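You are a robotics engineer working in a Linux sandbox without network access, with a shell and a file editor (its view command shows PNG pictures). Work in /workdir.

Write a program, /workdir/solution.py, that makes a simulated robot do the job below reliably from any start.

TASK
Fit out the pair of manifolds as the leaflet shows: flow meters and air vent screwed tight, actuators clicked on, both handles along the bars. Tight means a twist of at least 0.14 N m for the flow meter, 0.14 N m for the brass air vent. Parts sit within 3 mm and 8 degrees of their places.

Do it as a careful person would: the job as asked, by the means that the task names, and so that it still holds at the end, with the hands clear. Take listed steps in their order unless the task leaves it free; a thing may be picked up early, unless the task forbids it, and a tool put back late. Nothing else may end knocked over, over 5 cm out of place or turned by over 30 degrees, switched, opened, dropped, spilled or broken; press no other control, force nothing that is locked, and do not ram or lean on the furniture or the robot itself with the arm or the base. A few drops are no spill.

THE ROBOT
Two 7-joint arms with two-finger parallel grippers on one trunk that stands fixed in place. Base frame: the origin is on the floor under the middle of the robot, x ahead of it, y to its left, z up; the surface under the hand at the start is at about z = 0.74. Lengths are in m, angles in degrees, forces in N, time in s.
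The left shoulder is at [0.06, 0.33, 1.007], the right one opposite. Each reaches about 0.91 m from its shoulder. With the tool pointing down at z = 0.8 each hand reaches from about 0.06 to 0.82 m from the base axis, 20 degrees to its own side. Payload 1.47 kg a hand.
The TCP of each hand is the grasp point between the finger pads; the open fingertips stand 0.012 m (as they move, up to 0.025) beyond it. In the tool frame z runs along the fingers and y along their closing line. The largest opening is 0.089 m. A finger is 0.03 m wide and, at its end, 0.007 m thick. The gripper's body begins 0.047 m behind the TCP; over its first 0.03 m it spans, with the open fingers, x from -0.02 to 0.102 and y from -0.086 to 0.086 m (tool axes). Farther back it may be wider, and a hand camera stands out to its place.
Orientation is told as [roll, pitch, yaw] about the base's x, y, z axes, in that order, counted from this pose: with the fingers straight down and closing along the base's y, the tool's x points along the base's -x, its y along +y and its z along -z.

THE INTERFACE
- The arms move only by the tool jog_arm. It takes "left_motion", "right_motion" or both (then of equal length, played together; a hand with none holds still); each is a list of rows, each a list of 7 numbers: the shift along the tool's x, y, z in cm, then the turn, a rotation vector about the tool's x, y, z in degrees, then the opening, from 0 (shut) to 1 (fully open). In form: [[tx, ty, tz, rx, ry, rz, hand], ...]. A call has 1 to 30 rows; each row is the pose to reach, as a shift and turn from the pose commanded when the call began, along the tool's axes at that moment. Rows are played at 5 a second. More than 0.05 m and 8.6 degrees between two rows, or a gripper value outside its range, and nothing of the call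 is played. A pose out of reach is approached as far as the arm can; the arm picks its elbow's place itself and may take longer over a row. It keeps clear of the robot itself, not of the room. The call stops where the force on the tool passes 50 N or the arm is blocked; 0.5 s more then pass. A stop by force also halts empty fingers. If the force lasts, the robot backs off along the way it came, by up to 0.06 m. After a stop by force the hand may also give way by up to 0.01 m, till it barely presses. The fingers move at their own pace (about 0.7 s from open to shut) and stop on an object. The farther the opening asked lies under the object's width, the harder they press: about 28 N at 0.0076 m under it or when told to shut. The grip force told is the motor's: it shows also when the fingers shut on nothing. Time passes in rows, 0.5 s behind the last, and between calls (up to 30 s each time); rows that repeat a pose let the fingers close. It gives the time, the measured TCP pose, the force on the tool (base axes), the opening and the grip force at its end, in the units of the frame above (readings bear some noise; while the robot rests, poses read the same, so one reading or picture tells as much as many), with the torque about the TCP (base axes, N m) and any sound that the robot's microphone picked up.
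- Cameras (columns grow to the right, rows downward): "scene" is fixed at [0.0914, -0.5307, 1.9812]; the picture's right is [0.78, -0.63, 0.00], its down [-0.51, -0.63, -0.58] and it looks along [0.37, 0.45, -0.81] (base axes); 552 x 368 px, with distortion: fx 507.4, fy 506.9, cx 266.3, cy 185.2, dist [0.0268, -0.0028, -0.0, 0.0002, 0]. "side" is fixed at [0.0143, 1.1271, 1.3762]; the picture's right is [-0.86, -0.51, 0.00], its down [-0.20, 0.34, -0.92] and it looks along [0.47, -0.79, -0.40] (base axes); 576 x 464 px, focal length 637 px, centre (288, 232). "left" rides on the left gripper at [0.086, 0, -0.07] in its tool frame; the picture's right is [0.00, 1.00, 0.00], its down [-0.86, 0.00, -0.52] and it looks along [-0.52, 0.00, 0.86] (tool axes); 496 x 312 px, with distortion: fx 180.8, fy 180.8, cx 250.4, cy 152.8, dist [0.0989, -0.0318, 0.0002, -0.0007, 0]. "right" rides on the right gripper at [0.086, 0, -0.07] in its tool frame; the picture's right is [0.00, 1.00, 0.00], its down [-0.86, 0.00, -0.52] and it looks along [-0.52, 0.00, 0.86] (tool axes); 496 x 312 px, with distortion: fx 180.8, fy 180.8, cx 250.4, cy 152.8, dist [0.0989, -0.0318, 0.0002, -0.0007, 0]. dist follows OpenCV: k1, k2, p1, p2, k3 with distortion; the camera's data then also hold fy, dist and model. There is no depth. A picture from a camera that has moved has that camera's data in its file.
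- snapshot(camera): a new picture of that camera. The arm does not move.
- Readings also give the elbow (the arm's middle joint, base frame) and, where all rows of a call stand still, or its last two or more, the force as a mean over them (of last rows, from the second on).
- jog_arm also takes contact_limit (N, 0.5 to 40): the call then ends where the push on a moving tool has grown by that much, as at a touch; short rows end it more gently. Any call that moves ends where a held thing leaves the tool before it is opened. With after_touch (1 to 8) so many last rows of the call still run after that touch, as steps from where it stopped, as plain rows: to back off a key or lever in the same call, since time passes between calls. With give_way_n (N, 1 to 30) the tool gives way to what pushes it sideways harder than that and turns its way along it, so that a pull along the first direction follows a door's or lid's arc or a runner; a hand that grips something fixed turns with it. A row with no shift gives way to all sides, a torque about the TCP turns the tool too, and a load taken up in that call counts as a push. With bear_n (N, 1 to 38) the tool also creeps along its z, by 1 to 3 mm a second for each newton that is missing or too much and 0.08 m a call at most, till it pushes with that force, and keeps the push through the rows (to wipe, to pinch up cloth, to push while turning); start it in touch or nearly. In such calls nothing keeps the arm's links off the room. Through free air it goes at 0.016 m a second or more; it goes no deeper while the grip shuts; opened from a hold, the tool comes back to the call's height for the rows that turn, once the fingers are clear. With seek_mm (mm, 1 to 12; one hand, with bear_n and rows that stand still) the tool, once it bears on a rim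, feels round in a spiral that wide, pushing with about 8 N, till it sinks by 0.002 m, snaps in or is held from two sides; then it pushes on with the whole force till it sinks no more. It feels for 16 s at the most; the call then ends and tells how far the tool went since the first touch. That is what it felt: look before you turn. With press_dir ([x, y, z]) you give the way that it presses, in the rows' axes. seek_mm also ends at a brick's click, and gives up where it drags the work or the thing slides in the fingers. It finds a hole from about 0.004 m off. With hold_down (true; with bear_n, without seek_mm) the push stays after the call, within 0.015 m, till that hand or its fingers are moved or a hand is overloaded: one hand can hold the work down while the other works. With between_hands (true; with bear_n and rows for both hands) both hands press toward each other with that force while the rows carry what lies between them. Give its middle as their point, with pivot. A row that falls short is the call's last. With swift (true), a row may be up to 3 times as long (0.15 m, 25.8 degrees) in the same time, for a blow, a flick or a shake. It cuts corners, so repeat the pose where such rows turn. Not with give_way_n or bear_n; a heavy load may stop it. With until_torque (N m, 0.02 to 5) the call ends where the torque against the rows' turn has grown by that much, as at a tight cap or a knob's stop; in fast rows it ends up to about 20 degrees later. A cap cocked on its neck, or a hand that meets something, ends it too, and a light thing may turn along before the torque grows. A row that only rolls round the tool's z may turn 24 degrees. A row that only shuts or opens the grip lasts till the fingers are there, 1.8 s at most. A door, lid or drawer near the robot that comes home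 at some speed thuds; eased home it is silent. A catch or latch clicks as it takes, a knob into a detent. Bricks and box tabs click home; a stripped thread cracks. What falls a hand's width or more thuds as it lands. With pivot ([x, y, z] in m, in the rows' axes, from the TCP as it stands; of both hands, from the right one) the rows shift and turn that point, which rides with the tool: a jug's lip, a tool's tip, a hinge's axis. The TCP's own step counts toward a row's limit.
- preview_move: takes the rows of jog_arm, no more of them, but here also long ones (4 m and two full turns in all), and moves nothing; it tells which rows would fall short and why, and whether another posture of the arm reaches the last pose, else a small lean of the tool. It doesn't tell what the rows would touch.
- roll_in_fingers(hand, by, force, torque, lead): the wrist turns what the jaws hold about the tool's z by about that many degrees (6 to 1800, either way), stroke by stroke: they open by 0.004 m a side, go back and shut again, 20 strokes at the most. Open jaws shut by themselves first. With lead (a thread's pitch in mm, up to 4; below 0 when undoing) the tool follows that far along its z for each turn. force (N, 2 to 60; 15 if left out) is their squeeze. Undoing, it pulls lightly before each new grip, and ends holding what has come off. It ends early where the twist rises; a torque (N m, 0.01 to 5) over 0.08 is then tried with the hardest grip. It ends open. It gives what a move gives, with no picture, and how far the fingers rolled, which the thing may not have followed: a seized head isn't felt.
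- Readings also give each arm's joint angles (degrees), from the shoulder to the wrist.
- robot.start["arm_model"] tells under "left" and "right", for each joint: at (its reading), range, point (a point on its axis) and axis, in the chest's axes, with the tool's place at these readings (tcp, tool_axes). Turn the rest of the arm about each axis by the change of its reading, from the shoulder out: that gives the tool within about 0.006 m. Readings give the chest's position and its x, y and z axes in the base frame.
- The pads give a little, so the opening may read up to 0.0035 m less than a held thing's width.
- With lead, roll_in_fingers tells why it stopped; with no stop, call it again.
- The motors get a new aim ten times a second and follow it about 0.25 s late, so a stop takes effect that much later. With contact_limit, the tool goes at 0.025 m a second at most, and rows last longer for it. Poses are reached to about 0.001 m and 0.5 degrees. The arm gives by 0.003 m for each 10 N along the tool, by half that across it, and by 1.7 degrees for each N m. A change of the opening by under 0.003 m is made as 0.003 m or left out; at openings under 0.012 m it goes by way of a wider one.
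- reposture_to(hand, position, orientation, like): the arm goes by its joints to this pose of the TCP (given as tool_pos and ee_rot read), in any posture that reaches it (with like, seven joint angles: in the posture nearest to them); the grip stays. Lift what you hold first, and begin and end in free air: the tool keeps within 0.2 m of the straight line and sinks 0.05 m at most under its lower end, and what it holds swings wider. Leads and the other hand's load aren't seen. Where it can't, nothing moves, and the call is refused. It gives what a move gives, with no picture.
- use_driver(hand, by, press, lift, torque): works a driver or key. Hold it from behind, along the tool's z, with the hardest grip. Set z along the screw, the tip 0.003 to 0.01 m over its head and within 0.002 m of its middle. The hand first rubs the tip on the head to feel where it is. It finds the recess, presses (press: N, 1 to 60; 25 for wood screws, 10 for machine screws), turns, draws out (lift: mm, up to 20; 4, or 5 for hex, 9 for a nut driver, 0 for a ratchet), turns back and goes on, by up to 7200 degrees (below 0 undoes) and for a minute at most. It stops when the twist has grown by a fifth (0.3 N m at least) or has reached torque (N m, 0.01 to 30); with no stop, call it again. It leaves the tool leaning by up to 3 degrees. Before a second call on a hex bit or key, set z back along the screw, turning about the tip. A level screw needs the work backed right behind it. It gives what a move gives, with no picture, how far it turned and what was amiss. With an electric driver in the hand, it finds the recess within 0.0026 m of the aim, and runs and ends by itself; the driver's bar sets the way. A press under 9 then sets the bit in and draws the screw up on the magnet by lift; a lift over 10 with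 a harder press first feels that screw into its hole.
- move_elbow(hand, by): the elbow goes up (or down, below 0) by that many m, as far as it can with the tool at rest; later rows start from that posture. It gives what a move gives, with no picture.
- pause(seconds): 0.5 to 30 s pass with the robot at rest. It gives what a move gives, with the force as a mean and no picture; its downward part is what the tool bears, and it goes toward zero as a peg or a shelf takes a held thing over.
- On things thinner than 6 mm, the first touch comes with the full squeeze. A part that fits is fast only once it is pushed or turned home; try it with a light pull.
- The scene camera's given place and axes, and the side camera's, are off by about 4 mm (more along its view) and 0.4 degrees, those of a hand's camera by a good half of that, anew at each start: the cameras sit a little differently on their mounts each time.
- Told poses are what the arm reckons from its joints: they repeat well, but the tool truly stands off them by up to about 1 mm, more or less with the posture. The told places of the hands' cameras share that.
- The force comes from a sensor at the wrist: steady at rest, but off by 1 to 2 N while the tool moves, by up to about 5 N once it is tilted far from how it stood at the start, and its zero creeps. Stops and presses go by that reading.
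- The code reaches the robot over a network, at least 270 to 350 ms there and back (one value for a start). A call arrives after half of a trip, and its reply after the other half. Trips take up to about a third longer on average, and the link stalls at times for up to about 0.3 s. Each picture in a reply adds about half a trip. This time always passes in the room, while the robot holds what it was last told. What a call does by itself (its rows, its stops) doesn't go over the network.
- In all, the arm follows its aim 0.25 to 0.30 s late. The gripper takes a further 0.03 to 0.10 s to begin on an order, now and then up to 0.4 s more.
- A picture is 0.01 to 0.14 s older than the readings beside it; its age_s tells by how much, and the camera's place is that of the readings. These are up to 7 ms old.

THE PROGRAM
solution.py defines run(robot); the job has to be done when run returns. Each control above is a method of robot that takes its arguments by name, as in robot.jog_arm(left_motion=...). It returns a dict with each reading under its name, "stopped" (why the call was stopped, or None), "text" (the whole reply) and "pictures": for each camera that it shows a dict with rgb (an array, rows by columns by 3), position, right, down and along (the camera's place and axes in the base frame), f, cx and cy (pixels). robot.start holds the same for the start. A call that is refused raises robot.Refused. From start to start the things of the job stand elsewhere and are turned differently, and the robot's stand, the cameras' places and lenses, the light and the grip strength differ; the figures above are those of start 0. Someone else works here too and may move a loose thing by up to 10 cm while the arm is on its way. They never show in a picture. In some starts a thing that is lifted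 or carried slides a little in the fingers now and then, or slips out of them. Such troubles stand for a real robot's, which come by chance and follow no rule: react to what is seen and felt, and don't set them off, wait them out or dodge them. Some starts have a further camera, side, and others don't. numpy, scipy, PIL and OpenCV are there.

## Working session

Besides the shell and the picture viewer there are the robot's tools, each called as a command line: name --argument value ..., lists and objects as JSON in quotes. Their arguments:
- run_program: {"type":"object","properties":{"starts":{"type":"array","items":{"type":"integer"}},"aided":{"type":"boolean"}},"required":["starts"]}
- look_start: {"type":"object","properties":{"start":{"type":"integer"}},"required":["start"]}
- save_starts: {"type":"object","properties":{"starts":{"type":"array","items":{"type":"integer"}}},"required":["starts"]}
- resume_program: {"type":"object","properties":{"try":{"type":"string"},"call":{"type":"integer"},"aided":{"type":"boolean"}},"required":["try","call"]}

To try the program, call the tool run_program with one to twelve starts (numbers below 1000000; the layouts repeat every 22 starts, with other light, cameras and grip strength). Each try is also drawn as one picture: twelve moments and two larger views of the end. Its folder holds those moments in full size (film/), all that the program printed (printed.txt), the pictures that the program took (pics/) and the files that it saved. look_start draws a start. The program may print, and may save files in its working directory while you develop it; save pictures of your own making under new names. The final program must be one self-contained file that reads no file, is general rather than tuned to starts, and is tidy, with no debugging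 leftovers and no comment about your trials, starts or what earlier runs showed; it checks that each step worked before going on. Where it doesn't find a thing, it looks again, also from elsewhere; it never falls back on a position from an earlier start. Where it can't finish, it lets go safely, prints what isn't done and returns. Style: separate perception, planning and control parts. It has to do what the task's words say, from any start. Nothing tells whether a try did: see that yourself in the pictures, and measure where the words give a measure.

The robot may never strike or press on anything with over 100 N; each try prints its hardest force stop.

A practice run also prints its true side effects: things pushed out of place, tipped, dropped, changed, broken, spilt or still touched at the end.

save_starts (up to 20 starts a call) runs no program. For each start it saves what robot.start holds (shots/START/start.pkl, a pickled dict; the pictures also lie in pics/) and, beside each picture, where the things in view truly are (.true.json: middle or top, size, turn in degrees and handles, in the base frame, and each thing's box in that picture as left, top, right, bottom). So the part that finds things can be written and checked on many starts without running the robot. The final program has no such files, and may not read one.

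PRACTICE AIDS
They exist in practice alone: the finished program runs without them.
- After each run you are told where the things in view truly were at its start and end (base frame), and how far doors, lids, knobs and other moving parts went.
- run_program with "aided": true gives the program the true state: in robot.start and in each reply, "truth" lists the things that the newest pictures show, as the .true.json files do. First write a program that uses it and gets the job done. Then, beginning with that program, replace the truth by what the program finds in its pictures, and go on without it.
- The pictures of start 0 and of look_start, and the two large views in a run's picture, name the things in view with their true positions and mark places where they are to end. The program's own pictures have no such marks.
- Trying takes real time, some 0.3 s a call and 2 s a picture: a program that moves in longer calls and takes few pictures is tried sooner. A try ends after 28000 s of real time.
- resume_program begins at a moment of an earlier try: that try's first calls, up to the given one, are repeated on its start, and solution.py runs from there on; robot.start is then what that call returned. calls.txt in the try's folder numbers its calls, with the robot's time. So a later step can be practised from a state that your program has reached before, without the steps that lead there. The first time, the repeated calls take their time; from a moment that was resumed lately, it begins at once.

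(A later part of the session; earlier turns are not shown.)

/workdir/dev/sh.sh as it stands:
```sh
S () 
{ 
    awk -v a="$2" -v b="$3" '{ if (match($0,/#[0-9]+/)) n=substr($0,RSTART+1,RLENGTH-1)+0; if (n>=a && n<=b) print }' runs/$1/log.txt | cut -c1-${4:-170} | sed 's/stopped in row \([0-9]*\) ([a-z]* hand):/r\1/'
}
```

run_program --starts '[68,69,70,71,72,73,74,75,76,77,78,79]' --aided true

```text
start 68: the program ran to its end; ended at 1530 s after 694 calls; force stops 0; side effects: none; picture: runs/033_start68/film.png
truly, at the start (base frame, m): red lock ring middle [0.736, 0.305, 0.747], turned -116.0 degrees; red lock ring middle [0.73, 0.36, 0.747], turned -90.0 degrees; red lock ring middle [0.905, 0.273, 0.747], turned -107.0 degrees; red lock ring middle [0.812, 0.276, 0.747], turned -94.0 degrees; red thermometer middle [0.683, -0.333, 0.764], turned -84.0 degrees; red butterfly handle middle [0.702, 0.479, 0.752], turned -7.0 degrees; blue thermometer middle [0.676, -0.264, 0.764], turned -84.0 degrees; blue butterfly handle middle [0.784, 0.418, 0.752], turned 18.0 degrees; flow meter middle [0.542, -0.277, 0.785], turned -84.0 degrees; valve actuator middle [0.548, 0.307, 0.766], turned -75.0 degrees; flow meter middle [0.607, -0.271, 0.785], turned -69.0 degrees; valve actuator middle [0.477, 0.294, 0.766], turned -56.0 degrees; flow meter middle [0.549, -0.347, 0.785], turned -54.0 degrees; valve actuator middle [0.662, 0.262, 0.766], turned -83.0 degrees; flow meter middle [0.614, -0.34, 0.785], turned -39.0 degrees; valve actuator middle [0.67, 0.363, 0.766], turned -67.0 degrees
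truly, at the end (base frame, m): red lock ring middle [0.705, -0.065, 0.863], turned -131.0 degrees; red lock ring middle [0.705, -0.005, 0.863], turned -120.0 degrees; red lock ring middle [0.705, 0.115, 0.863], turned -118.0 degrees; red lock ring middle [0.705, 0.055, 0.863], turned -109.0 degrees; red thermometer middle [0.705, -0.125, 0.848], turned -89.0 degrees; red butterfly handle middle [0.705, 0.185, 0.86], turned -90.0 degrees; blue thermometer middle [0.605, -0.125, 0.823], turned -89.0 degrees; blue butterfly handle middle [0.605, 0.186, 0.835], turned -90.0 degrees; flow meter middle [0.705, 0.055, 0.87], turned 150.0 degrees; valve actuator middle [0.605, -0.065, 0.849], turned -105.0 degrees; flow meter middle [0.705, 0.115, 0.87], turned 169.0 degrees; valve actuator middle [0.605, 0.055, 0.849], turned -117.0 degrees; flow meter middle [0.705, -0.065, 0.87], turned -179.0 degrees; valve actuator middle [0.605, 0.115, 0.849], turned -53.0 degrees; flow meter middle [0.705, -0.005, 0.87], turned 180.0 degrees; valve actuator middle [0.605, -0.005, 0.849], turned -127.0 degrees
All parts are fitted.
calls 694 sim 1530 s real 2277 s cpu 77 s

start 69: the program ran to its end; ended at 1505 s after 691 calls; force stops 0; side effects: none; picture: runs/033_start69/film.png
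truly, at the start (base frame, m): red lock ring middle [0.702, 0.297, 0.747], turned -68.0 degrees; red lock ring middle [0.727, 0.387, 0.747], turned -93.0 degrees; red lock ring middle [0.807, 0.293, 0.747], turned -73.0 degrees; red lock ring middle [0.882, 0.276, 0.747], turned -88.0 degrees; red thermometer middle [0.665, -0.321, 0.764], turned -88.0 degrees; red butterfly handle middle [0.537, 0.385, 0.752], turned -41.0 degrees; blue thermometer middle [0.663, -0.251, 0.764], turned -88.0 degrees; blue butterfly handle middle [0.675, 0.475, 0.752], turned -3.0 degrees; flow meter middle [0.528, -0.255, 0.785], turned -88.0 degrees; valve actuator middle [0.527, 0.228, 0.766], turned -89.0 degrees; flow meter middle [0.593, -0.253, 0.785], turned -73.0 degrees; valve actuator middle [0.543, 0.297, 0.766], turned -79.0 degrees; flow meter middle [0.53, -0.325, 0.785], turned -58.0 degrees; valve actuator middle [0.629, 0.29, 0.766], turned -104.0 degrees; flow meter middle [0.595, -0.323, 0.785], turned -43.0 degrees; valve actuator middle [0.646, 0.374, 0.766], turned -82.0 degrees
truly, at the end (base frame, m): red lock ring middle [0.704, -0.004, 0.863], turned -83.0 degrees; red lock ring middle [0.705, -0.065, 0.863], turned -122.0 degrees; red lock ring middle [0.705, 0.055, 0.863], turned -29.0 degrees; red lock ring middle [0.705, 0.116, 0.863], turned -103.0 degrees; red thermometer middle [0.705, -0.125, 0.848], turned -90.0 degrees; red butterfly handle middle [0.705, 0.185, 0.86], turned -89.0 degrees; blue thermometer middle [0.605, -0.125, 0.823], turned -91.0 degrees; blue butterfly handle middle [0.605, 0.185, 0.835], turned -90.0 degrees; flow meter middle [0.705, 0.115, 0.87], turned 154.0 degrees; valve actuator middle [0.605, -0.065, 0.849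], turned -103.0 degrees; flow meter middle [0.705, -0.065, 0.87], turned 150.0 degrees; valve actuator middle [0.605, -0.005, 0.849], turned -139.0 degrees; flow meter middle [0.705, -0.005, 0.87], turned 165.0 degrees; valve actuator middle [0.605, 0.055, 0.849], turned -163.0 degrees; flow meter middle [0.705, 0.055, 0.87], turned -165.0 degrees; valve actuator middle [0.605, 0.115, 0.849], turned -142.0 degrees
All parts are fitted.
calls 691 sim 1505 s real 2239 s cpu 81 s

start 70: the program ran to its end; ended at 1467 s after 689 calls; force stops 0; side effects: none; picture: runs/033_start70/film.png
truly, at the start (base frame, m): red lock ring middle [0.73, 0.256, 0.747], turned -119.0 degrees; red lock ring middle [0.732, 0.32, 0.747], turned -98.0 degrees; red lock ring middle [0.838, 0.282, 0.747], turned -72.0 degrees; red lock ring middle [0.753, 0.381, 0.747], turned -71.0 degrees; red thermometer middle [0.622, -0.368, 0.764], turned -107.0 degrees; red butterfly handle middle [0.638, 0.424, 0.752], turned 6.0 degrees; blue thermometer middle [0.643, -0.301, 0.764], turned -107.0 degrees; blue butterfly handle middle [0.76, 0.434, 0.752], turned -12.0 degrees; flow meter middle [0.514, -0.261, 0.785], turned -107.0 degrees; valve actuator middle [0.523, 0.324, 0.766], turned -97.0 degrees; flow meter middle [0.576, -0.281, 0.785], turned -92.0 degrees; valve actuator middle [0.556, 0.4, 0.766], turned -72.0 degrees; flow meter middle [0.493, -0.328, 0.785], turned -77.0 degrees; valve actuator middle [0.591, 0.281, 0.766], turned -76.0 degrees; flow meter middle [0.555, -0.348, 0.785], turned -62.0 degrees; valve actuator middle [0.662, 0.346, 0.766], turned -95.0 degrees
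truly, at the end (base frame, m): red lock ring middle [0.705, 0.055, 0.863], turned -60.0 degrees; red lock ring middle [0.705, -0.065, 0.863], turned -128.0 degrees; red lock ring middle [0.706, 0.115, 0.863], turned -87.0 degrees; red lock ring middle [0.705, -0.005, 0.863], turned -71.0 degrees; red thermometer middle [0.705, -0.125, 0.848], turned -90.0 degrees; red butterfly handle middle [0.705, 0.185, 0.86], turned -91.0 degrees; blue thermometer middle [0.605, -0.125, 0.823], turned -90.0 degrees; blue butterfly handle middle [0.605, 0.185, 0.835], turned -90.0 degrees; flow meter middle [0.705, 0.115, 0.87], turned 126.0 degrees; valve actuator middle [0.605, -0.065, 0.849], turned -128.0 degrees; flow meter middle [0.705, -0.005, 0.87], turned 120.0 degrees; valve actuator middle [0.605, 0.055, 0.849], turned -147.0 degrees; flow meter middle [0.705, -0.065, 0.87], turned 151.0 degrees; valve actuator middle [0.605, 0.115, 0.849], turned -122.0 degrees; flow meter middle [0.705, 0.055, 0.87], turned -180.0 degrees; valve actuator middle [0.605, -0.005, 0.849], turned -155.0 degrees
All parts are fitted.
calls 689 sim 1467 s real 2172 s cpu 79 s

start 71: the program ran to its end; ended at 1474 s after 689 calls; force stops 0; side effects: none; picture: runs/033_start71/film.png
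truly, at the start (base frame, m): red lock ring middle [0.724, 0.214, 0.747], turned -58.0 degrees; red lock ring middle [0.678, 0.458, 0.747], turned -127.0 degrees; red lock ring middle [0.71, 0.326, 0.747], turned -63.0 degrees; red lock ring middle [0.735, 0.427, 0.747], turned -89.0 degrees; red thermometer middle [0.674, -0.312, 0.764], turned -96.0 degrees; red butterfly handle middle [0.563, 0.521, 0.752], turned -15.0 degrees; blue thermometer middle [0.682, -0.243, 0.764], turned -96.0 degrees; blue butterfly handle middle [0.808, 0.445, 0.752], turned -29.0 degrees; flow meter middle [0.548, -0.228, 0.785], turned -96.0 degrees; valve actuator middle [0.479, 0.321, 0.766], turned -95.0 degrees; flow meter middle [0.612, -0.235, 0.785], turned -81.0 degrees; valve actuator middle [0.512, 0.442, 0.766], turned -73.0 degrees; flow meter middle [0.54, -0.297, 0.785], turned -66.0 degrees; valve actuator middle [0.573, 0.353, 0.766], turned -111.0 degrees; flow meter middle [0.604, -0.304, 0.785], turned -51.0 degrees; valve actuator middle [0.605, 0.421, 0.766], turned -85.0 degrees
truly, at the end (base frame, m): red lock ring middle [0.655, 0.166, 0.863], turned 62.0 degrees; red lock ring middle [0.655, -0.014, 0.863], turned -172.0 degrees; red lock ring middle [0.655, 0.046, 0.863], turned -93.0 degrees; red lock ring middle [0.655, 0.105, 0.863], turned -134.0 degrees; red thermometer middle [0.655, -0.074, 0.848], turned -90.0 degrees; red butterfly handle middle [0.655, 0.236, 0.86], turned -91.0 degrees; blue thermometer middle [0.555, -0.075, 0.823], turned -90.0 degrees; blue butterfly handle middle [0.555, 0.236, 0.835], turned -90.0 degrees; flow meter middle [0.655, 0.165, 0.87], turned 138.0 degrees; valve actuator middle [0.555, 0.045, 0.849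], turned -155.0 degrees; flow meter middle [0.655, 0.105, 0.87], turned 153.0 degrees; valve actuator middle [0.555, -0.015, 0.849], turned -118.0 degrees; flow meter middle [0.655, 0.045, 0.87], turned 169.0 degrees; valve actuator middle [0.555, 0.105, 0.849], turned -171.0 degrees; flow meter middle [0.655, -0.015, 0.87], turned 171.0 degrees; valve actuator middle [0.555, 0.165, 0.849], turned -160.0 degrees
All parts are fitted.
calls 689 sim 1474 s real 2251 s cpu 69 s

start 72: the program ran to its end; ended at 1580 s after 761 calls; force stops 0; side effects: none; picture: runs/033_start72/film.png
truly, at the start (base frame, m): red lock ring middle [0.686, 0.28, 0.747], turned -116.0 degrees; red lock ring middle [0.603, 0.301, 0.747], turned -77.0 degrees; red lock ring middle [0.734, 0.363, 0.747], turned -55.0 degrees; red lock ring middle [0.898, 0.332, 0.747], turned -117.0 degrees; red thermometer middle [0.638, -0.358, 0.764], turned -61.0 degrees; red butterfly handle middle [0.518, 0.353, 0.752], turned -7.0 degrees; blue thermometer middle [0.603, -0.297, 0.764], turned -61.0 degrees; blue butterfly handle middle [0.712, 0.455, 0.752], turned 7.0 degrees; flow meter middle [0.486, -0.364, 0.785], turned -61.0 degrees; valve actuator middle [0.538, 0.298, 0.766], turned -83.0 degrees; flow meter middle [0.542, -0.332, 0.785], turned -46.0 degrees; valve actuator middle [0.46, 0.28, 0.766], turned -85.0 degrees; flow meter middle [0.52, -0.425, 0.785], turned -31.0 degrees; valve actuator middle [0.777, 0.172, 0.766], turned -91.0 degrees; flow meter middle [0.577, -0.393, 0.785], turned -16.0 degrees; valve actuator middle [0.594, 0.376, 0.766], turned -82.0 degrees
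truly, at the end (base frame, m): red lock ring middle [0.705, -0.004, 0.863], turned 110.0 degrees; red lock ring middle [0.704, 0.056, 0.863], turned -122.0 degrees; red lock ring middle [0.705, -0.064, 0.863], turned -86.0 degrees; red lock ring middle [0.705, 0.116, 0.863], turned -178.0 degrees; red thermometer middle [0.705, -0.124, 0.848], turned -88.0 degrees; red butterfly handle middle [0.705, 0.186, 0.86], turned -90.0 degrees; blue thermometer middle [0.605, -0.125, 0.823], turned -90.0 degrees; blue butterfly handle middle [0.605, 0.186, 0.835], turned -90.0 degrees; flow meter middle [0.705, -0.065, 0.87], turned 167.0 degrees; valve actuator middle [0.605, -0.065, 0.849], turned 69.0 degrees; flow meter middle [0.705, 0.115, 0.87], turned -163.0 degrees; valve actuator middle [0.605, 0.055, 0.849], turned -139.0 degrees; flow meter middle [0.705, 0.055, 0.87], turned -135.0 degrees; valve actuator middle [0.605, 0.115, 0.849], turned 29.0 degrees; flow meter middle [0.705, -0.005, 0.87], turned -150.0 degrees; valve actuator middle [0.605, -0.005, 0.849], turned -141.0 degrees
All parts are fitted.
calls 761 sim 1580 s real 2377 s cpu 98 s

start 73: the program ran to its end; ended at 1582 s after 774 calls; force stops 0; side effects: none; picture: runs/033_start73/film.png
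truly, at the start (base frame, m): red lock ring middle [0.708, 0.254, 0.747], turned -103.0 degrees; red lock ring middle [0.643, 0.409, 0.747], turned -106.0 degrees; red lock ring middle [0.872, 0.286, 0.747], turned -115.0 degrees; red lock ring middle [0.745, 0.33, 0.747], turned -108.0 degrees; red thermometer middle [0.76, -0.346, 0.764], turned -81.0 degrees; red butterfly handle middle [0.667, 0.33, 0.752], turned -8.0 degrees; blue thermometer middle [0.749, -0.277, 0.764], turned -81.0 degrees; blue butterfly handle middle [0.859, 0.381, 0.752], turned 20.0 degrees; flow meter middle [0.616, -0.297, 0.785], turned -81.0 degrees; valve actuator middle [0.505, 0.183, 0.766], turned -66.0 degrees; flow meter middle [0.68, -0.287, 0.785], turned -66.0 degrees; valve actuator middle [0.526, 0.258, 0.766], turned -99.0 degrees; flow meter middle [0.627, -0.367, 0.785], turned -51.0 degrees; valve actuator middle [0.773, 0.231, 0.766], turned -89.0 degrees; flow meter middle [0.691, -0.357, 0.785], turned -36.0 degrees; valve actuator middle [0.524, 0.323, 0.766], turned -104.0 degrees
truly, at the end (base frame, m): red lock ring middle [0.705, 0.055, 0.863], turned -13.0 degrees; red lock ring middle [0.705, -0.005, 0.863], turned -151.0 degrees; red lock ring middle [0.705, 0.115, 0.863], turned -130.0 degrees; red lock ring middle [0.705, -0.064, 0.863], turned -138.0 degrees; red thermometer middle [0.705, -0.125, 0.848], turned -88.0 degrees; red butterfly handle middle [0.705, 0.185, 0.86], turned -90.0 degrees; blue thermometer middle [0.605, -0.125, 0.823], turned -91.0 degrees; blue butterfly handle middle [0.605, 0.185, 0.835], turned -90.0 degrees; flow meter middle [0.705, -0.065, 0.87], turned 135.0 degrees; valve actuator middle [0.605, -0.065, 0.849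], turned -82.0 degrees; flow meter middle [0.705, -0.005, 0.87], turned 155.0 degrees; valve actuator middle [0.605, -0.005, 0.849], turned -114.0 degrees; flow meter middle [0.705, 0.055, 0.87], turned -165.0 degrees; valve actuator middle [0.605, 0.115, 0.849], turned -164.0 degrees; flow meter middle [0.705, 0.115, 0.87], turned -150.0 degrees; valve actuator middle [0.605, 0.055, 0.849], turned -164.0 degrees
All parts are fitted.
calls 774 sim 1582 s real 2328 s cpu 75 s

start 74: the program ran to its end; ended at 1507 s after 712 calls; force stops 0; side effects: none; picture: runs/033_start74/film.png
truly, at the start (base frame, m): red lock ring middle [0.686, 0.283, 0.747], turned -87.0 degrees; red lock ring middle [0.64, 0.348, 0.747], turned -76.0 degrees; red lock ring middle [0.732, 0.357, 0.747], turned -104.0 degrees; red lock ring middle [0.819, 0.289, 0.747], turned -98.0 degrees; red thermometer middle [0.643, -0.389, 0.764], turned -87.0 degrees; red butterfly handle middle [0.657, 0.473, 0.752], turned 14.0 degrees; blue thermometer middle [0.64, -0.319, 0.764], turned -87.0 degrees; blue butterfly handle middle [0.613, 0.409, 0.752], turned 34.0 degrees; flow meter middle [0.505, -0.325, 0.785], turned -87.0 degrees; valve actuator middle [0.51, 0.196, 0.766], turned -92.0 degrees; flow meter middle [0.57, -0.322, 0.785], turned -72.0 degrees; valve actuator middle [0.506, 0.34, 0.766], turned -62.0 degrees; flow meter middle [0.508, -0.395, 0.785], turned -57.0 degrees; valve actuator middle [0.782, 0.212, 0.766], turned -101.0 degrees; flow meter middle [0.573, -0.392, 0.785], turned -42.0 degrees; valve actuator middle [0.578, 0.292, 0.766], turned -71.0 degrees
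truly, at the end (base frame, m): red lock ring middle [0.705, 0.055, 0.863], turned -8.0 degrees; red lock ring middle [0.705, -0.064, 0.863], turned -106.0 degrees; red lock ring middle [0.705, -0.004, 0.863], turned -134.0 degrees; red lock ring middle [0.705, 0.116, 0.863], turned -83.0 degrees; red thermometer middle [0.705, -0.124, 0.848], turned -90.0 degrees; red butterfly handle middle [0.705, 0.185, 0.86], turned -90.0 degrees; blue thermometer middle [0.605, -0.125, 0.823], turned -91.0 degrees; blue butterfly handle middle [0.605, 0.186, 0.835], turned -90.0 degrees; flow meter middle [0.705, -0.005, 0.87], turned 136.0 degrees; valve actuator middle [0.605, -0.005, 0.849], turned -136.0 degrees; flow meter middle [0.705, 0.055, 0.87], turned 165.0 degrees; valve actuator middle [0.605, -0.065, 0.849], turned -91.0 degrees; flow meter middle [0.705, -0.065, 0.87], turned 180.0 degrees; valve actuator middle [0.605, 0.115, 0.849], turned -164.0 degrees; flow meter middle [0.705, 0.115, 0.87], turned 155.0 degrees; valve actuator middle [0.605, 0.055, 0.849], turned -131.0 degrees
All parts are fitted.
calls 712 sim 1507 s real 2242 s cpu 91 s

start 75: the program ran to its end; ended at 1524 s after 709 calls; force stops 0; side effects: none; picture: runs/033_start75/film.png
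truly, at the start (base frame, m): red lock ring middle [0.729, 0.281, 0.747], turned -116.0 degrees; red lock ring middle [0.67, 0.263, 0.747], turned -89.0 degrees; red lock ring middle [0.89, 0.283, 0.747], turned -86.0 degrees; red lock ring middle [0.883, 0.343, 0.747], turned -104.0 degrees; red thermometer middle [0.701, -0.347, 0.764], turned -63.0 degrees; red butterfly handle middle [0.655, 0.439, 0.752], turned 27.0 degrees; blue thermometer middle [0.67, -0.284, 0.764], turned -63.0 degrees; blue butterfly handle middle [0.844, 0.418, 0.752], turned 23.0 degrees; flow meter middle [0.549, -0.345, 0.785], turned -63.0 degrees; valve actuator middle [0.499, 0.315, 0.766], turned -96.0 degrees; flow meter middle [0.607, -0.315, 0.785], turned -48.0 degrees; valve actuator middle [0.564, 0.349, 0.766], turned -87.0 degrees; flow meter middle [0.581, -0.407, 0.785], turned -33.0 degrees; valve actuator middle [0.773, 0.185, 0.766], turned -65.0 degrees; flow meter middle [0.639, -0.378, 0.785], turned -18.0 degrees; valve actuator middle [0.572, 0.255, 0.766], turned -75.0 degrees
truly, at the end (base frame, m): red lock ring middle [0.705, -0.065, 0.863], turned -100.0 degrees; red lock ring middle [0.705, -0.005, 0.863], turned -30.0 degrees; red lock ring middle [0.704, 0.115, 0.863], turned -116.0 degrees; red lock ring middle [0.705, 0.055, 0.863], turned -164.0 degrees; red thermometer middle [0.705, -0.125, 0.848], turned -87.0 degrees; red butterfly handle middle [0.705, 0.185, 0.86], turned -90.0 degrees; blue thermometer middle [0.605, -0.125, 0.823], turned -89.0 degrees; blue butterfly handle middle [0.605, 0.185, 0.835], turned -90.0 degrees; flow meter middle [0.705, 0.055, 0.87], turned -179.0 degrees; valve actuator middle [0.605, -0.005, 0.849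], turned -156.0 degrees; flow meter middle [0.705, -0.005, 0.87], turned -180.0 degrees; valve actuator middle [0.605, -0.065, 0.849], turned -117.0 degrees; flow meter middle [0.705, -0.065, 0.87], turned -165.0 degrees; valve actuator middle [0.605, 0.115, 0.849], turned 56.0 degrees; flow meter middle [0.705, 0.115, 0.87], turned -129.0 degrees; valve actuator middle [0.605, 0.055, 0.849], turned -90.0 degrees
All parts are fitted.
calls 709 sim 1524 s real 2292 s cpu 88 s

start 76: the program ran to its end; ended at 1572 s after 736 calls; force stops 0; side effects: none; picture: runs/033_start76/film.png
truly, at the start (base frame, m): red lock ring middle [0.715, 0.274, 0.747], turned -115.0 degrees; red lock ring middle [0.633, 0.416, 0.747], turned -80.0 degrees; red lock ring middle [0.828, 0.301, 0.747], turned -127.0 degrees; red lock ring middle [0.726, 0.396, 0.747], turned -118.0 degrees; red thermometer middle [0.758, -0.363, 0.764], turned -70.0 degrees; red butterfly handle middle [0.624, 0.482, 0.752], turned -15.0 degrees; blue thermometer middle [0.735, -0.297, 0.764], turned -70.0 degrees; blue butterfly handle middle [0.858, 0.426, 0.752], turned -11.0 degrees; flow meter middle [0.608, -0.343, 0.785], turned -70.0 degrees; valve actuator middle [0.556, 0.291, 0.766], turned -81.0 degrees; flow meter middle [0.669, -0.321, 0.785], turned -55.0 degrees; valve actuator middle [0.57, 0.399, 0.766], turned -92.0 degrees; flow meter middle [0.631, -0.409, 0.785], turned -40.0 degrees; valve actuator middle [0.627, 0.282, 0.766], turned -72.0 degrees; flow meter middle [0.693, -0.387, 0.785], turned -25.0 degrees; valve actuator middle [0.636, 0.348, 0.766], turned -96.0 degrees
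truly, at the end (base frame, m): red lock ring middle [0.704, -0.005, 0.863], turned -118.0 degrees; red lock ring middle [0.705, 0.055, 0.863], turned -152.0 degrees; red lock ring middle [0.704, 0.115, 0.863], turned -155.0 degrees; red lock ring middle [0.704, -0.065, 0.863], turned -150.0 degrees; red thermometer middle [0.705, -0.125, 0.848], turned -89.0 degrees; red butterfly handle middle [0.705, 0.185, 0.86], turned -90.0 degrees; blue thermometer middle [0.605, -0.125, 0.823], turned -89.0 degrees; blue butterfly handle middle [0.605, 0.185, 0.835], turned -90.0 degrees; flow meter middle [0.705, -0.065, 0.87], turned 150.0 degrees; valve actuator middle [0.605, -0.065, 0.849], turned -111.0 degrees; flow meter middle [0.705, 0.055, 0.87], turned -176.0 degrees; valve actuator middle [0.605, -0.005, 0.849], turned -166.0 degrees; flow meter middle [0.705, 0.115, 0.87], turned -148.0 degrees; valve actuator middle [0.605, 0.115, 0.849], turned -127.0 degrees; flow meter middle [0.705, -0.005, 0.87], turned -150.0 degrees; valve actuator middle [0.605, 0.055, 0.849], turned 173.0 degrees
All parts are fitted.
calls 736 sim 1571 s real 2301 s cpu 86 s

start 77: the program ran to its end; ended at 1448 s after 691 calls; force stops 0; side effects: none; picture: runs/033_start77/film.png
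truly, at the start (base frame, m): red lock ring middle [0.736, 0.252, 0.747], turned -61.0 degrees; red lock ring middle [0.741, 0.338, 0.747], turned -99.0 degrees; red lock ring middle [0.878, 0.285, 0.747], turned -108.0 degrees; red lock ring middle [0.807, 0.368, 0.747], turned -105.0 degrees; red thermometer middle [0.61, -0.367, 0.764], turned -119.0 degrees; red butterfly handle middle [0.657, 0.422, 0.752], turned 13.0 degrees; blue thermometer middle [0.644, -0.306, 0.764], turned -119.0 degrees; blue butterfly handle middle [0.747, 0.47, 0.752], turned -20.0 degrees; flow meter middle [0.527, -0.24, 0.785], turned -119.0 degrees; valve actuator middle [0.589, 0.29, 0.766], turned -61.0 degrees; flow meter middle [0.583, -0.271, 0.785], turned -104.0 degrees; valve actuator middle [0.534, 0.389, 0.766], turned -113.0 degrees; flow meter middle [0.492, -0.301, 0.785], turned -89.0 degrees; valve actuator middle [0.667, 0.258, 0.766], turned -83.0 degrees; flow meter middle [0.549, -0.332, 0.785], turned -74.0 degrees; valve actuator middle [0.656, 0.335, 0.766], turned -80.0 degrees
truly, at the end (base frame, m): red lock ring middle [0.705, 0.056, 0.863], turned -31.0 degrees; red lock ring middle [0.705, -0.065, 0.863], turned -129.0 degrees; red lock ring middle [0.705, 0.115, 0.863], turned -123.0 degrees; red lock ring middle [0.705, -0.004, 0.863], turned -141.0 degrees; red thermometer middle [0.705, -0.125, 0.848], turned -90.0 degrees; red butterfly handle middle [0.705, 0.185, 0.86], turned -90.0 degrees; blue thermometer middle [0.606, -0.124, 0.823], turned -88.0 degrees; blue butterfly handle middle [0.605, 0.186, 0.835], turned -90.0 degrees; flow meter middle [0.705, 0.115, 0.87], turned 107.0 degrees; valve actuator middle [0.605, -0.005,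 0.849], turned -122.0 degrees; flow meter middle [0.705, -0.005, 0.87], turned 120.0 degrees; valve actuator middle [0.605, 0.055, 0.849], turned -173.0 degrees; flow meter middle [0.705, -0.065, 0.87], turned 135.0 degrees; valve actuator middle [0.605, 0.115, 0.849], turned -53.0 degrees; flow meter middle [0.705, 0.055, 0.87], turned 166.0 degrees; valve actuator middle [0.605, -0.065, 0.849], turned -110.0 degrees
All parts are fitted.
calls 691 sim 1447 s real 2215 s cpu 78 s

start 78: the program ran to its end; ended at 1873 s after 822 calls; force stops 0; side effects: none; picture: runs/033_start78/film.png
truly, at the start (base frame, m): red lock ring middle [0.617, 0.209, 0.747], turned -67.0 degrees; red lock ring middle [0.669, 0.308, 0.747], turned -118.0 degrees; red lock ring middle [0.706, 0.246, 0.747], turned -86.0 degrees; red lock ring middle [0.872, 0.25, 0.747], turned -52.0 degrees; red thermometer middle [0.636, -0.441, 0.764], turned -105.0 degrees; red butterfly handle middle [0.585, 0.397, 0.752], turned 23.0 degrees; blue thermometer middle [0.654, -0.373, 0.764], turned -105.0 degrees; blue butterfly handle middle [0.692, 0.417, 0.752], turned 22.0 degrees; flow meter middle [0.523, -0.339, 0.785], turned -105.0 degrees; valve actuator middle [0.5, 0.252, 0.766], turned -105.0 degrees; flow meter middle [0.586, -0.355, 0.785], turned -90.0 degrees; valve actuator middle [0.496, 0.338, 0.766], turned -100.0 degrees; flow meter middle [0.506, -0.407, 0.785], turned -75.0 degrees; valve actuator middle [0.731, 0.176, 0.766], turned -57.0 degrees; flow meter middle [0.568, -0.423, 0.785], turned -60.0 degrees; valve actuator middle [0.6, 0.299, 0.766], turned -67.0 degrees
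truly, at the end (base frame, m): red lock ring middle [0.655, 0.005, 0.863], turned -6.0 degrees; red lock ring middle [0.655, -0.114, 0.863], turned -163.0 degrees; red lock ring middle [0.655, -0.054, 0.863], turned -117.0 degrees; red lock ring middle [0.655, 0.066, 0.863], turned -81.0 degrees; red thermometer middle [0.655, -0.174, 0.848], turned -91.0 degrees; red butterfly handle middle [0.655, 0.136, 0.86], turned -90.0 degrees; blue thermometer middle [0.555, -0.174, 0.823], turned -90.0 degrees; blue butterfly handle middle [0.555, 0.135, 0.835], turned -90.0 degrees; flow meter middle [0.655, 0.065, 0.87], turned 137.0 degrees; valve actuator middle [0.555, 0.005, 0.849], turned -150.0 degrees; flow meter middle [0.655, 0.005, 0.87], turned 139.0 degrees; valve actuator middle [0.555, -0.115, 0.849], turned -145.0 degrees; flow meter middle [0.655, -0.115, 0.87], turned 155.0 degrees; valve actuator middle [0.555, 0.065, 0.849], turned -115.0 degrees; flow meter middle [0.655, -0.055, 0.87], turned -176.0 degrees; valve actuator middle [0.555, -0.055, 0.849], turned -127.0 degrees
All parts are fitted.
calls 822 sim 1873 s real 2710 s cpu 118 s

start 79: the program ran to its end; ended at 4340 s after 1386 calls; force stops 0; side effects: none; picture: runs/033_start79/film.png
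truly, at the start (base frame, m): red lock ring middle [0.728, 0.346, 0.747], turned -99.0 degrees; red lock ring middle [0.646, 0.486, 0.747], turned -120.0 degrees; red lock ring middle [0.786, 0.445, 0.747], turned -79.0 degrees; red lock ring middle [0.721, 0.441, 0.747], turned -88.0 degrees; red thermometer middle [0.617, -0.23, 0.764], turned -89.0 degrees; red butterfly handle middle [0.599, 0.592, 0.752], turned -39.0 degrees; blue thermometer middle [0.616, -0.16, 0.764], turned -89.0 degrees; blue butterfly handle middle [0.724, 0.612, 0.752], turned 35.0 degrees; flow meter middle [0.481, -0.161, 0.785], turned -89.0 degrees; valve actuator middle [0.491, 0.379, 0.766], turned -60.0 degrees; flow meter middle [0.546, -0.161, 0.785], turned -74.0 degrees; valve actuator middle [0.539, 0.454, 0.766], turned -120.0 degrees; flow meter middle [0.482, -0.231, 0.785], turned -59.0 degrees; valve actuator middle [0.612, 0.411, 0.766], turned -75.0 degrees; flow meter middle [0.547, -0.231, 0.785], turned -44.0 degrees; valve actuator middle [0.515, 0.554, 0.766], turned -72.0 degrees
truly, at the end (base frame, m): red lock ring middle [0.655, 0.265, 0.863], turned 82.0 degrees; red lock ring middle [0.655, 0.085, 0.863], turned -163.0 degrees; red lock ring middle [0.655, 0.204, 0.863], turned -92.0 degrees; red lock ring middle [0.655, 0.144, 0.863], turned -102.0 degrees; red thermometer middle [0.655, 0.025, 0.848], turned -90.0 degrees; red butterfly handle middle [0.655, 0.335, 0.86], turned 90.0 degrees; blue thermometer middle [0.555, 0.025, 0.823], turned -90.0 degrees; blue butterfly handle middle [0.555, 0.335, 0.835], turned 90.0 degrees; flow meter middle [0.655, 0.265, 0.87], turned 153.0 degrees; valve actuator middle [0.555, 0.205, 0.849], turned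 -120.0 degrees; flow meter middle [0.655, 0.205, 0.87], turned 171.0 degrees; valve actuator middle [0.555, 0.085, 0.849], turned -165.0 degrees; flow meter middle [0.655, 0.145, 0.87], turned -177.0 degrees; valve actuator middle [0.555, 0.265, 0.849], turned 150.0 degrees; flow meter middle [0.655, 0.085, 0.87], turned -177.0 degrees; valve actuator middle [0.555, 0.145, 0.849], turned -147.0 degrees
All parts are fitted.
calls 1386 sim 4339 s real 6312 s cpu 1559 s
```

```bash
cd /workdir; python dev/epi.py 033
```

```text
## 033_start68
## 033_start69
## 033_start70
## 033_start71
## 033_start72
   lock ring 3: #424 l20 !lock ring slipped out of fingers <[520 167 747] e[0.1 -0.6 0.0] t180/0> #445 l20
   actuator 4: #510 l0 !actuator slipped out of fingers <[418 347 761] e[0.2 -1.9 -1.9] t91/90> #532 l-20T90
## 033_start73
## 033_start74
   lock ring 2: #428 l10 <[768 257 747] e[0.0 -0.9 0.0] t0/0> !lock ring is not between fingers #445 l30b
## 033_start75
   red handle: #673 l0 <[555 449 752] e[1.5 0.4 0.2] t0/0> !red handle is not between fingers #689 l0
## 033_start76
   actuator 4: #494 l0 <[499 365 766] e[0.0 -1.3 -0.0] t0/0> !actuator is not between fingers #511 l0
## 033_start77
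## 033_start78
   actuator 3: #507 l0 !actuator 3 does not go in <[660 295 766] e[0.3 -0.4 0.0] t0/0> #564 l0
   actuator 1: #629 l25b l-2.5 <[740 177 766] e[0.1 -1.0 0.0] t0/0> !left arm does not reach its goal #662 l25b
   red thermometer: #717 r0 !red thermometer does not sit right #738 r0
   blue handle: #762 l0 <[705 508 752] e[-0.4 -0.2 0.2] t0/0> !blue handle is not between fingers #782 l0
## 033_start79
```

```bash
cd /workdir; grep "=====" runs/033_start79/log.txt | cut -c7-60 | tr '\n' ';'; echo; head -150 runs/033_start79/log.txt | grep -v "jog\|snapshot" | cut -c1-150 | head -60
```

```text
flow meter 1 n54 t104 real131;flow meter 2 n667 t2727 real4305;flow meter 3 n736 t2891 real4503;flow meter 4 n808 t3072 real4695;air vent n880 t3246 real4860;lock ring 4 n951 t3417 real5060;lock ring 3 n1009 t3549 real5243;lock ring 2 n1070 t3690 real5436;lock ring 1 n1115 t3802 real5593;actuator 4 n1159 t3905 real5709;actuator 3 n1203 t3982 real5794;actuator 2 n1233 t4034 real5852;actuator 1 n1264 t4086 real5910;blue thermometer n1294 t4139 real5984;red thermometer n1315 t4179 real6052;blue handle n1339 t4243 real6164;red handle n1364 t4294 real6246;
#1 t3 r rep0 [419.4 -420.8 1029.8] h-0 l0 F [-0.2, -0.2, 0.3] Tz 0.01 o89.0 J-2,-21,-10,127,-4,74,-11 
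#2 t8 l rep0 [420.1 419.6 1029.3] h0 l0 F [0.2, -0.1, 0.4] Tz 0.0 o89.0 J-6,-21,-7,127,-3,74,-11 
> park 
* calibrate [604.9 174.3 740.0] yaw 0.01 sh0.87 mount [ 0.28  0.11  1.78  0.11 -0.12  0.05] (0.5s)
* update missing {'flow meter': 4, 'air vent': 1, 'lock ring': 4, 'actuator': 4, 'blue thermometer': 1, 'red thermometer': 1, 'blue handle': 1, 'red h
* update missing {'flow meter': 4, 'air vent': 1, 'lock ring': 4, 'actuator': 4, 'blue thermometer': 1, 'red thermometer': 1, 'blue handle': 1, 'red h
> park 
 #16 t35 r rep0 [419.7 -420.1 1030.2] h-0 l0 F [-0.3, 0.1, 0.2] Tz 0.0 o89.0 J-4,-21,-8,127,-3,74,-11 
* calibrate [605.2 174.9 740.0] yaw -0.05 sh0.84 mount [-1.02 -1.44  2.05 -0.18 -0.1   0.1 ] (1.2s)
* update missing {'flow meter': 4, 'air vent': 1, 'lock ring': 4, 'actuator': 4, 'blue thermometer': 1, 'red thermometer': 1, 'blue handle': 1, 'red h
* update missing {'flow meter': 4, 'air vent': 1, 'lock ring': 4, 'actuator': 4, 'blue thermometer': 1, 'red thermometer': 1, 'blue handle': 1, 'red h
* update missing {'flow meter': 4, 'air vent': 1, 'lock ring': 4, 'actuator': 4, 'blue thermometer': 1, 'red thermometer': 1, 'blue handle': 1, 'red h
* update missing {'flow meter': 4, 'air vent': 1, 'lock ring': 4, 'actuator': 4, 'blue thermometer': 1, 'red thermometer': 1, 'blue handle': 1, 'red h
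* update missing {'flow meter': 4, 'air vent': 1, 'lock ring': 4, 'actuator': 4, 'blue thermometer': 1, 'red thermometer': 1, 'blue handle': 1, 'red h
* update missing {'flow meter': 4, 'air vent': 1, 'lock ring': 4, 'actuator': 4, 'blue thermometer': 1, 'red thermometer': 1, 'blue handle': 1, 'red h
* update missing {'flow meter': 4, 'air vent': 1, 'lock ring': 4, 'actuator': 4, 'blue thermometer': 1, 'red thermometer': 1, 'blue handle': 1, 'red h
* update missing {'flow meter': 4, 'air vent': 1, 'lock ring': 4, 'actuator': 4, 'blue thermometer': 1, 'red thermometer': 1, 'blue handle': 1, 'red h
* update missing {'flow meter': 4, 'air vent': 1, 'lock ring': 4, 'actuator': 4, 'blue thermometer': 1, 'red thermometer': 1, 'blue handle': 1, 'red h
> park 
 #44 t88 l rep0 [420.3 419.6 1029.9] h-0 l0 F [0.3, -0.4, 0.3] Tz 0.0 o89.0 J-5,-21,-8,127,-3,74,-11 
* update missing {'flow meter': 4, 'air vent': 1, 'lock ring': 4, 'actuator': 4, 'blue thermometer': 1, 'red thermometer': 1, 'blue handle': 1, 'red h
* update missing {'flow meter': 4, 'air vent': 1, 'lock ring': 4, 'actuator': 4, 'blue thermometer': 1, 'red thermometer': 1, 'blue handle': 1, 'red h
* update missing {'flow meter': 4, 'air vent': 1, 'lock ring': 4, 'actuator': 4, 'blue thermometer': 1, 'red thermometer': 1, 'blue handle': 1, 'red h
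* update missing {'flow meter': 4, 'air vent': 1, 'lock ring': 4, 'actuator': 4, 'blue thermometer': 1, 'red thermometer': 1, 'blue handle': 1, 'red h
* update missing {'flow meter': 4, 'air vent': 1, 'lock ring': 4, 'actuator': 4, 'blue thermometer': 1, 'red thermometer': 1, 'blue handle': 1, 'red h
===== flow meter 1 n54 t104 real131
> search 
 > park 
  #56 t109 r rep0 [420.0 -420.5 1029.7] h-0 l0 F [-0.4, 0.1, 0.2] Tz 0.01 o89.0 J-5,-21,-8,127,-3,73,-11 
 * update missing {'flow meter': 4, 'air vent': 1, 'lock ring': 4, 'actuator': 4, 'blue thermometer': 1, 'red thermometer': 1, 'blue handle': 1, 'red 
 * leads [493 379 769] [479 388 766] [649 474 763] [649 474 767] [479 391 758] [719 431 764] [643 474 767] [719 425 771] [724 338 777] [745 141 774] [
 * locate [493 379 769] missing 8 <actuator [491 380 766] true-est [-0.3 -0.7 0.0] tilt 1/0.0 yaw -60/-120> (28.2s)
 * locate [649 474 763] missing 8 <actuator [491 380 766] true-est [-0.3 -0.7 0.0] tilt 1/0.0 yaw -60/-120> <lock ring [647 487 747] true-est [-0.6 -0
 * locate [719 431 764] missing 8 <actuator [491 380 766] true-est [-0.3 -0.7 0.0] tilt 1/0.0 yaw -60/-120> <lock ring [647 487 747] true-est [-0.6 -0
 * locate [724 338 777] missing 8 <actuator [491 380 766] true-est [-0.3 -0.7 0.0] tilt 1/0.0 yaw -60/-120> <lock ring [647 487 747] true-est [-0.6 -0
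 * locate [745 141 774] missing 8 <actuator [491 380 766] true-est [-0.3 -0.7 0.0] tilt 1/0.0 yaw -60/-120> <lock ring [647 487 747] true-est [-0.6 -0
 * locate [612 413 763] missing 8 <actuator [491 380 766] true-est [-0.3 -0.7 0.0] tilt 1/0.0 yaw -60/-120> <lock ring [647 487 747] true-est [-0.6 -0
 * locate [473 394 765] missing 8 <actuator [491 380 766] true-est [-0.3 -0.7 0.0] tilt 1/0.0 yaw -60/-120> <lock ring [647 487 747] true-est [-0.6 -0
```

```bash
cd /workdir; . dev/sh.sh; S 033_start78 512 556 175 | grep -v "snapshot" | head -75
```

```text
 #512 t1214 l jog12 con=7.0 [599.3 299.5 785.3] h-0 l0 F [-0.2, 0.6, 1.3] Tz -0.01 o50.3 J-12,29,16,112,-12,41,11 
 * sight_resting actuator d[0.19 0.02 -0.01] r[-0.   0.1 -0. ] sh0.77 true-est [-0.1 -0.5 -0.0] tilt 0/0.1 yaw -67/-0 (0.0s)
 #514 t1216 l jog1 [599.4 299.4 785.6] h-0 l0 F [-0.3, 0.8, 1.2] Tz -0.01 o50.3  
 #515 t1218 l jog1 [600.3 299.8 785.5] h0 l0 F [-0.7, 0.6, 1.6] Tz -0.01 o41.7  
 * sight_height d[0.54 0.29 -0.49] r[ 0.  -0.3 -0. ] true-est [-0.1 0.2 0.0] tilt 0/0.1 yaw -66/-0 (0.0s)
 #517 t1221 l jog6 [600.0 299.5 856.6] h0 l0 F [-0.2, 0.7, 0.3] Tz -0.01 o41.7 J-13,22,18,109,-8,51,9 
> seat 
 #518 t1222 l jog1 [600.1 300.3 879.9] h0 l0 F [-0.4, 0.5, 0.7] Tz -0.02 o41.7  
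 #519 t1224 l jog5 [502.3 148.4 893.3] h-30 l0 F [-0.4, 1.0, 0.7] Tz -0.01 o41.7  
 #520 t1226 l jog6 [555.7 -54.6 905.8] h-59 l0 F [0.1, 0.3, 0.9] Tz -0.01 o41.1 J16,38,31,80,-20,68,-10 
 #521 t1228 l jog1 [554.9 -54.6 905.5] h-60 l0 F [-0.4, 0.6, 0.5] Tz -0.01 o41.1  
 * sight_height d[0.96 -1.51 -1.27] r[-1.  -0.6 -0. ] true-est [-0.1 -0.7 -3.6] tilt 0/0.2 yaw -124/-60 (0.6s)
 * sight_slot d[0.13 0.19 -0.00] r[0. 0. 0.] sh0.76 (0.0s)
 #523 t1230 l jog1 [555.2 -55.0 890.8] h-60 l0 F [-0.4, 0.3, 0.8] Tz -0.01 o41.1  
 #524 t1234 l jog21 con=3.0 [554.7 -54.8 873.4] h-60 l0 F [0.0, 0.4, 1.5] Tz -0.02 o41.1 J14,40,32,82,-22,64,-9 r16 TOUCH
 * excess 3.4
 * sight_height d[0.87 -1.43 -1.31] r[-1.  -0.6 -0. ] true-est [0.3 -0.2 -3.4] tilt 0/0.2 yaw -124/-60 (0.6s)
 > work_in 
  #526 t1238 l jog7 con=8.0 [555.0 -55.0 873.4] h-60 l0 F [-0.5, 1.0, 1.8] Tz -0.02 o41.1 J14,40,32,82,-22,64,-9 r6 TOUCH
  #527 t1255 l jog2 bea=8.0 [554.7 -53.8 873.3] h-61 l2 F [-2.1, 0.2, 9.2] Tz -0.02 o41.1  the left tool went since the first touch: [-0.0005, 0.0012, -0.0001]
 * excess 3.3
 > lift_off 
  #528 t1258 l jog7 con=15.0 [554.5 -52.2 881.6] h-61 l1 F [-0.4, 0.7, 0.5] Tz -0.01 o41.1 J14,38,32,84,-22,63,-11 
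 #529 t1259 l jog2 [554.8 -53.4 900.2] h-60 l1 F [-0.3, 0.6, 0.5] Tz -0.01 o41.1  
 #530 t1260 l jog1 [554.3 -54.4 905.2] h-60 l0 F [-0.3, 0.7, 0.5] Tz -0.01 o41.1  
 * sight_height d[1.14 -1.78 -1.11] r[-1.5 -0.9 -0. ] true-est [0.0 -0.4 -3.2] tilt 1/0.3 yaw -124/-60 (0.6s)
 * sight_slot d[0.10 0.10 -0.00] r[0. 0. 0.] sh0.86 (0.0s)
 #532 t1263 l jog1 [554.9 -54.1 890.0] h-60 l0 F [-0.1, 0.6, 0.5] Tz -0.01 o41.1  
 #533 t1267 l jog21 con=3.0 [555.1 -54.3 873.6] h-60 l0 F [-0.4, 0.7, 1.1] Tz -0.01 o41.1 J15,39,31,83,-21,64,-10 r16 TOUCH
 * excess 3.6
 * sight_height d[1.10 -1.68 -1.15] r[-1.5 -0.9  0. ] true-est [-0.2 -0.3 -3.6] tilt 1/0.5 yaw -124/-60 (0.5s)
 > work_in 
  #535 t1270 l jog7 con=8.0 [555.2 -54.6 873.4] h-60 l0 F [-0.7, 1.0, 1.6] Tz -0.02 o41.1 J15,39,31,83,-21,64,-10 r6 TOUCH
  * excess 3.4
  #536 t1288 l jog2 bea=8.0 [554.2 -53.6 873.4] h-61 l2 F [-1.3, -0.1, 8.8] Tz -0.02 o41.1  the left tool went since the first touch: [-0.0011, 0.0011, 0.0]
 * excess 3.5
 > lift_off 
  #537 t1290 l jog7 con=15.0 [553.7 -51.3 881.3] h-61 l2 F [-0.6, 0.8, 0.5] Tz -0.02 o41.1 J15,37,31,86,-21,61,-12 
 #538 t1291 l jog2 [554.5 -52.4 899.5] h-60 l1 F [-0.4, 0.5, 0.6] Tz -0.01 o41.1  
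 #539 t1293 l jog1 [555.4 -55.2 905.3] h-60 l0 F [-0.5, 0.8, 0.6] Tz -0.02 o41.1  
 * sight_height d[1.16 -1.78 -1.06] r[-1.5 -0.9 -0. ] true-est [-0.5 0.3 -3.3] tilt 1/0.2 yaw -124/-60 (0.6s)
 * sight_slot d[0.06 -0.06 -0.00] r[0. 0. 0.] sh0.91 (0.0s)
 #541 t1295 l jog1 [555.5 -55.7 891.8] h-60 l0 F [-0.5, 0.3, 1.0] Tz -0.01 o41.1  
 #542 t1298 l jog21 con=3.0 [555.8 -54.8 878.2] h-60 l0 F [-0.6, 0.7, 0.5] Tz -0.02 o41.1 J16,39,30,82,-20,65,-10 r13 TOUCH
 * excess 8.2
 * sight_height d[0.94 -1.47 -1.21] r[-1.1 -0.7 -0. ] true-est [0.1 -0.6 -3.2] tilt 0/0.2 yaw -124/-60 (0.6s)
 > work_in 
  #544 t1302 l jog11 con=8.0 [555.4 -55.1 873.6] h-59 l0 F [-0.7, 0.8, 1.7] Tz -0.01 o41.1 J16,39,30,82,-20,64,-10 r10 TOUCH
  * excess 3.6
  #545 t1320 l jog2 bea=8.0 [554.8 -53.8 873.1] h-60 l2 F [-5.5, -0.2, 8.6] Tz -0.02 o41.1  the left tool went since the first touch: [-0.0006, 0.001, -0.0001]
 * excess 3.2
 > lift_off 
  #546 t1323 l jog7 con=15.0 [557.9 -50.3 883.5] h-60 l2 F [-0.4, 0.7, 0.3] Tz -0.01 o41.1 J15,36,29,86,-20,61,-11 
 #547 t1325 l jog2 [558.1 -50.4 900.9] h-60 l2 F [-0.4, 0.8, 0.5] Tz -0.02 o41.1  
 #548 t1326 l jog1 [554.8 -54.1 905.9] h-61 l2 F [-0.4, 0.8, 0.5] Tz -0.02 o41.1  
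 ! seat the actuator 3 does not go in
PRINT Trouble: the actuator 3 does not go in
> set_down 
 #549 t1329 l jog7 [458.4 181.9 890.0] h-31 l1 F [-0.2, 0.8, 0.9] Tz 0.0 o41.1 J-5,-4,25,134,2,48,-13 
 #550 t1331 l jog6 [660.3 295.0 875.9] h-3 l0 F [-0.7, 0.2, 1.6] Tz -0.02 o41.1 J-7,31,13,91,-8,59,5 
 #551 t1335 l jog13 con=7.0 [659.9 295.1 800.6] h-3 l0 F [-0.4, 0.8, 0.6] Tz -0.01 o41.1 J-6,37,12,95,-9,50,6 
 #552 t1338 l jog25 con=3.0 [660.4 295.1 789.9] h-4 l0 F [-0.5, 0.8, 1.9] Tz -0.01 o41.1 J-6,38,12,95,-10,48,6 r12 TOUCH
 #553 t1340 l jog1 [660.4 295.1 789.9] h-3 l0 F [-0.4, 0.9, 1.5] Tz -0.01 o50.0  
 #554 t1342 l jog5 [660.4 295.1 789.9] h-3 l0 F [-0.3, 0.8, 1.5] Tz -0.01 o50.0  
 #555 t1344 l jog8 [659.3 294.8 875.6] h-3 l0 F [-0.6, 0.9, 1.4] Tz -0.02 o50.0 J-7,30,13,91,-7,59,4 
 > search 
  #556 t1346 l jog4 [634.4 296.1 946.7] h-3 l28 F [-1.0, 2.8, 0.6] Tz -0.21 o50.0  
```

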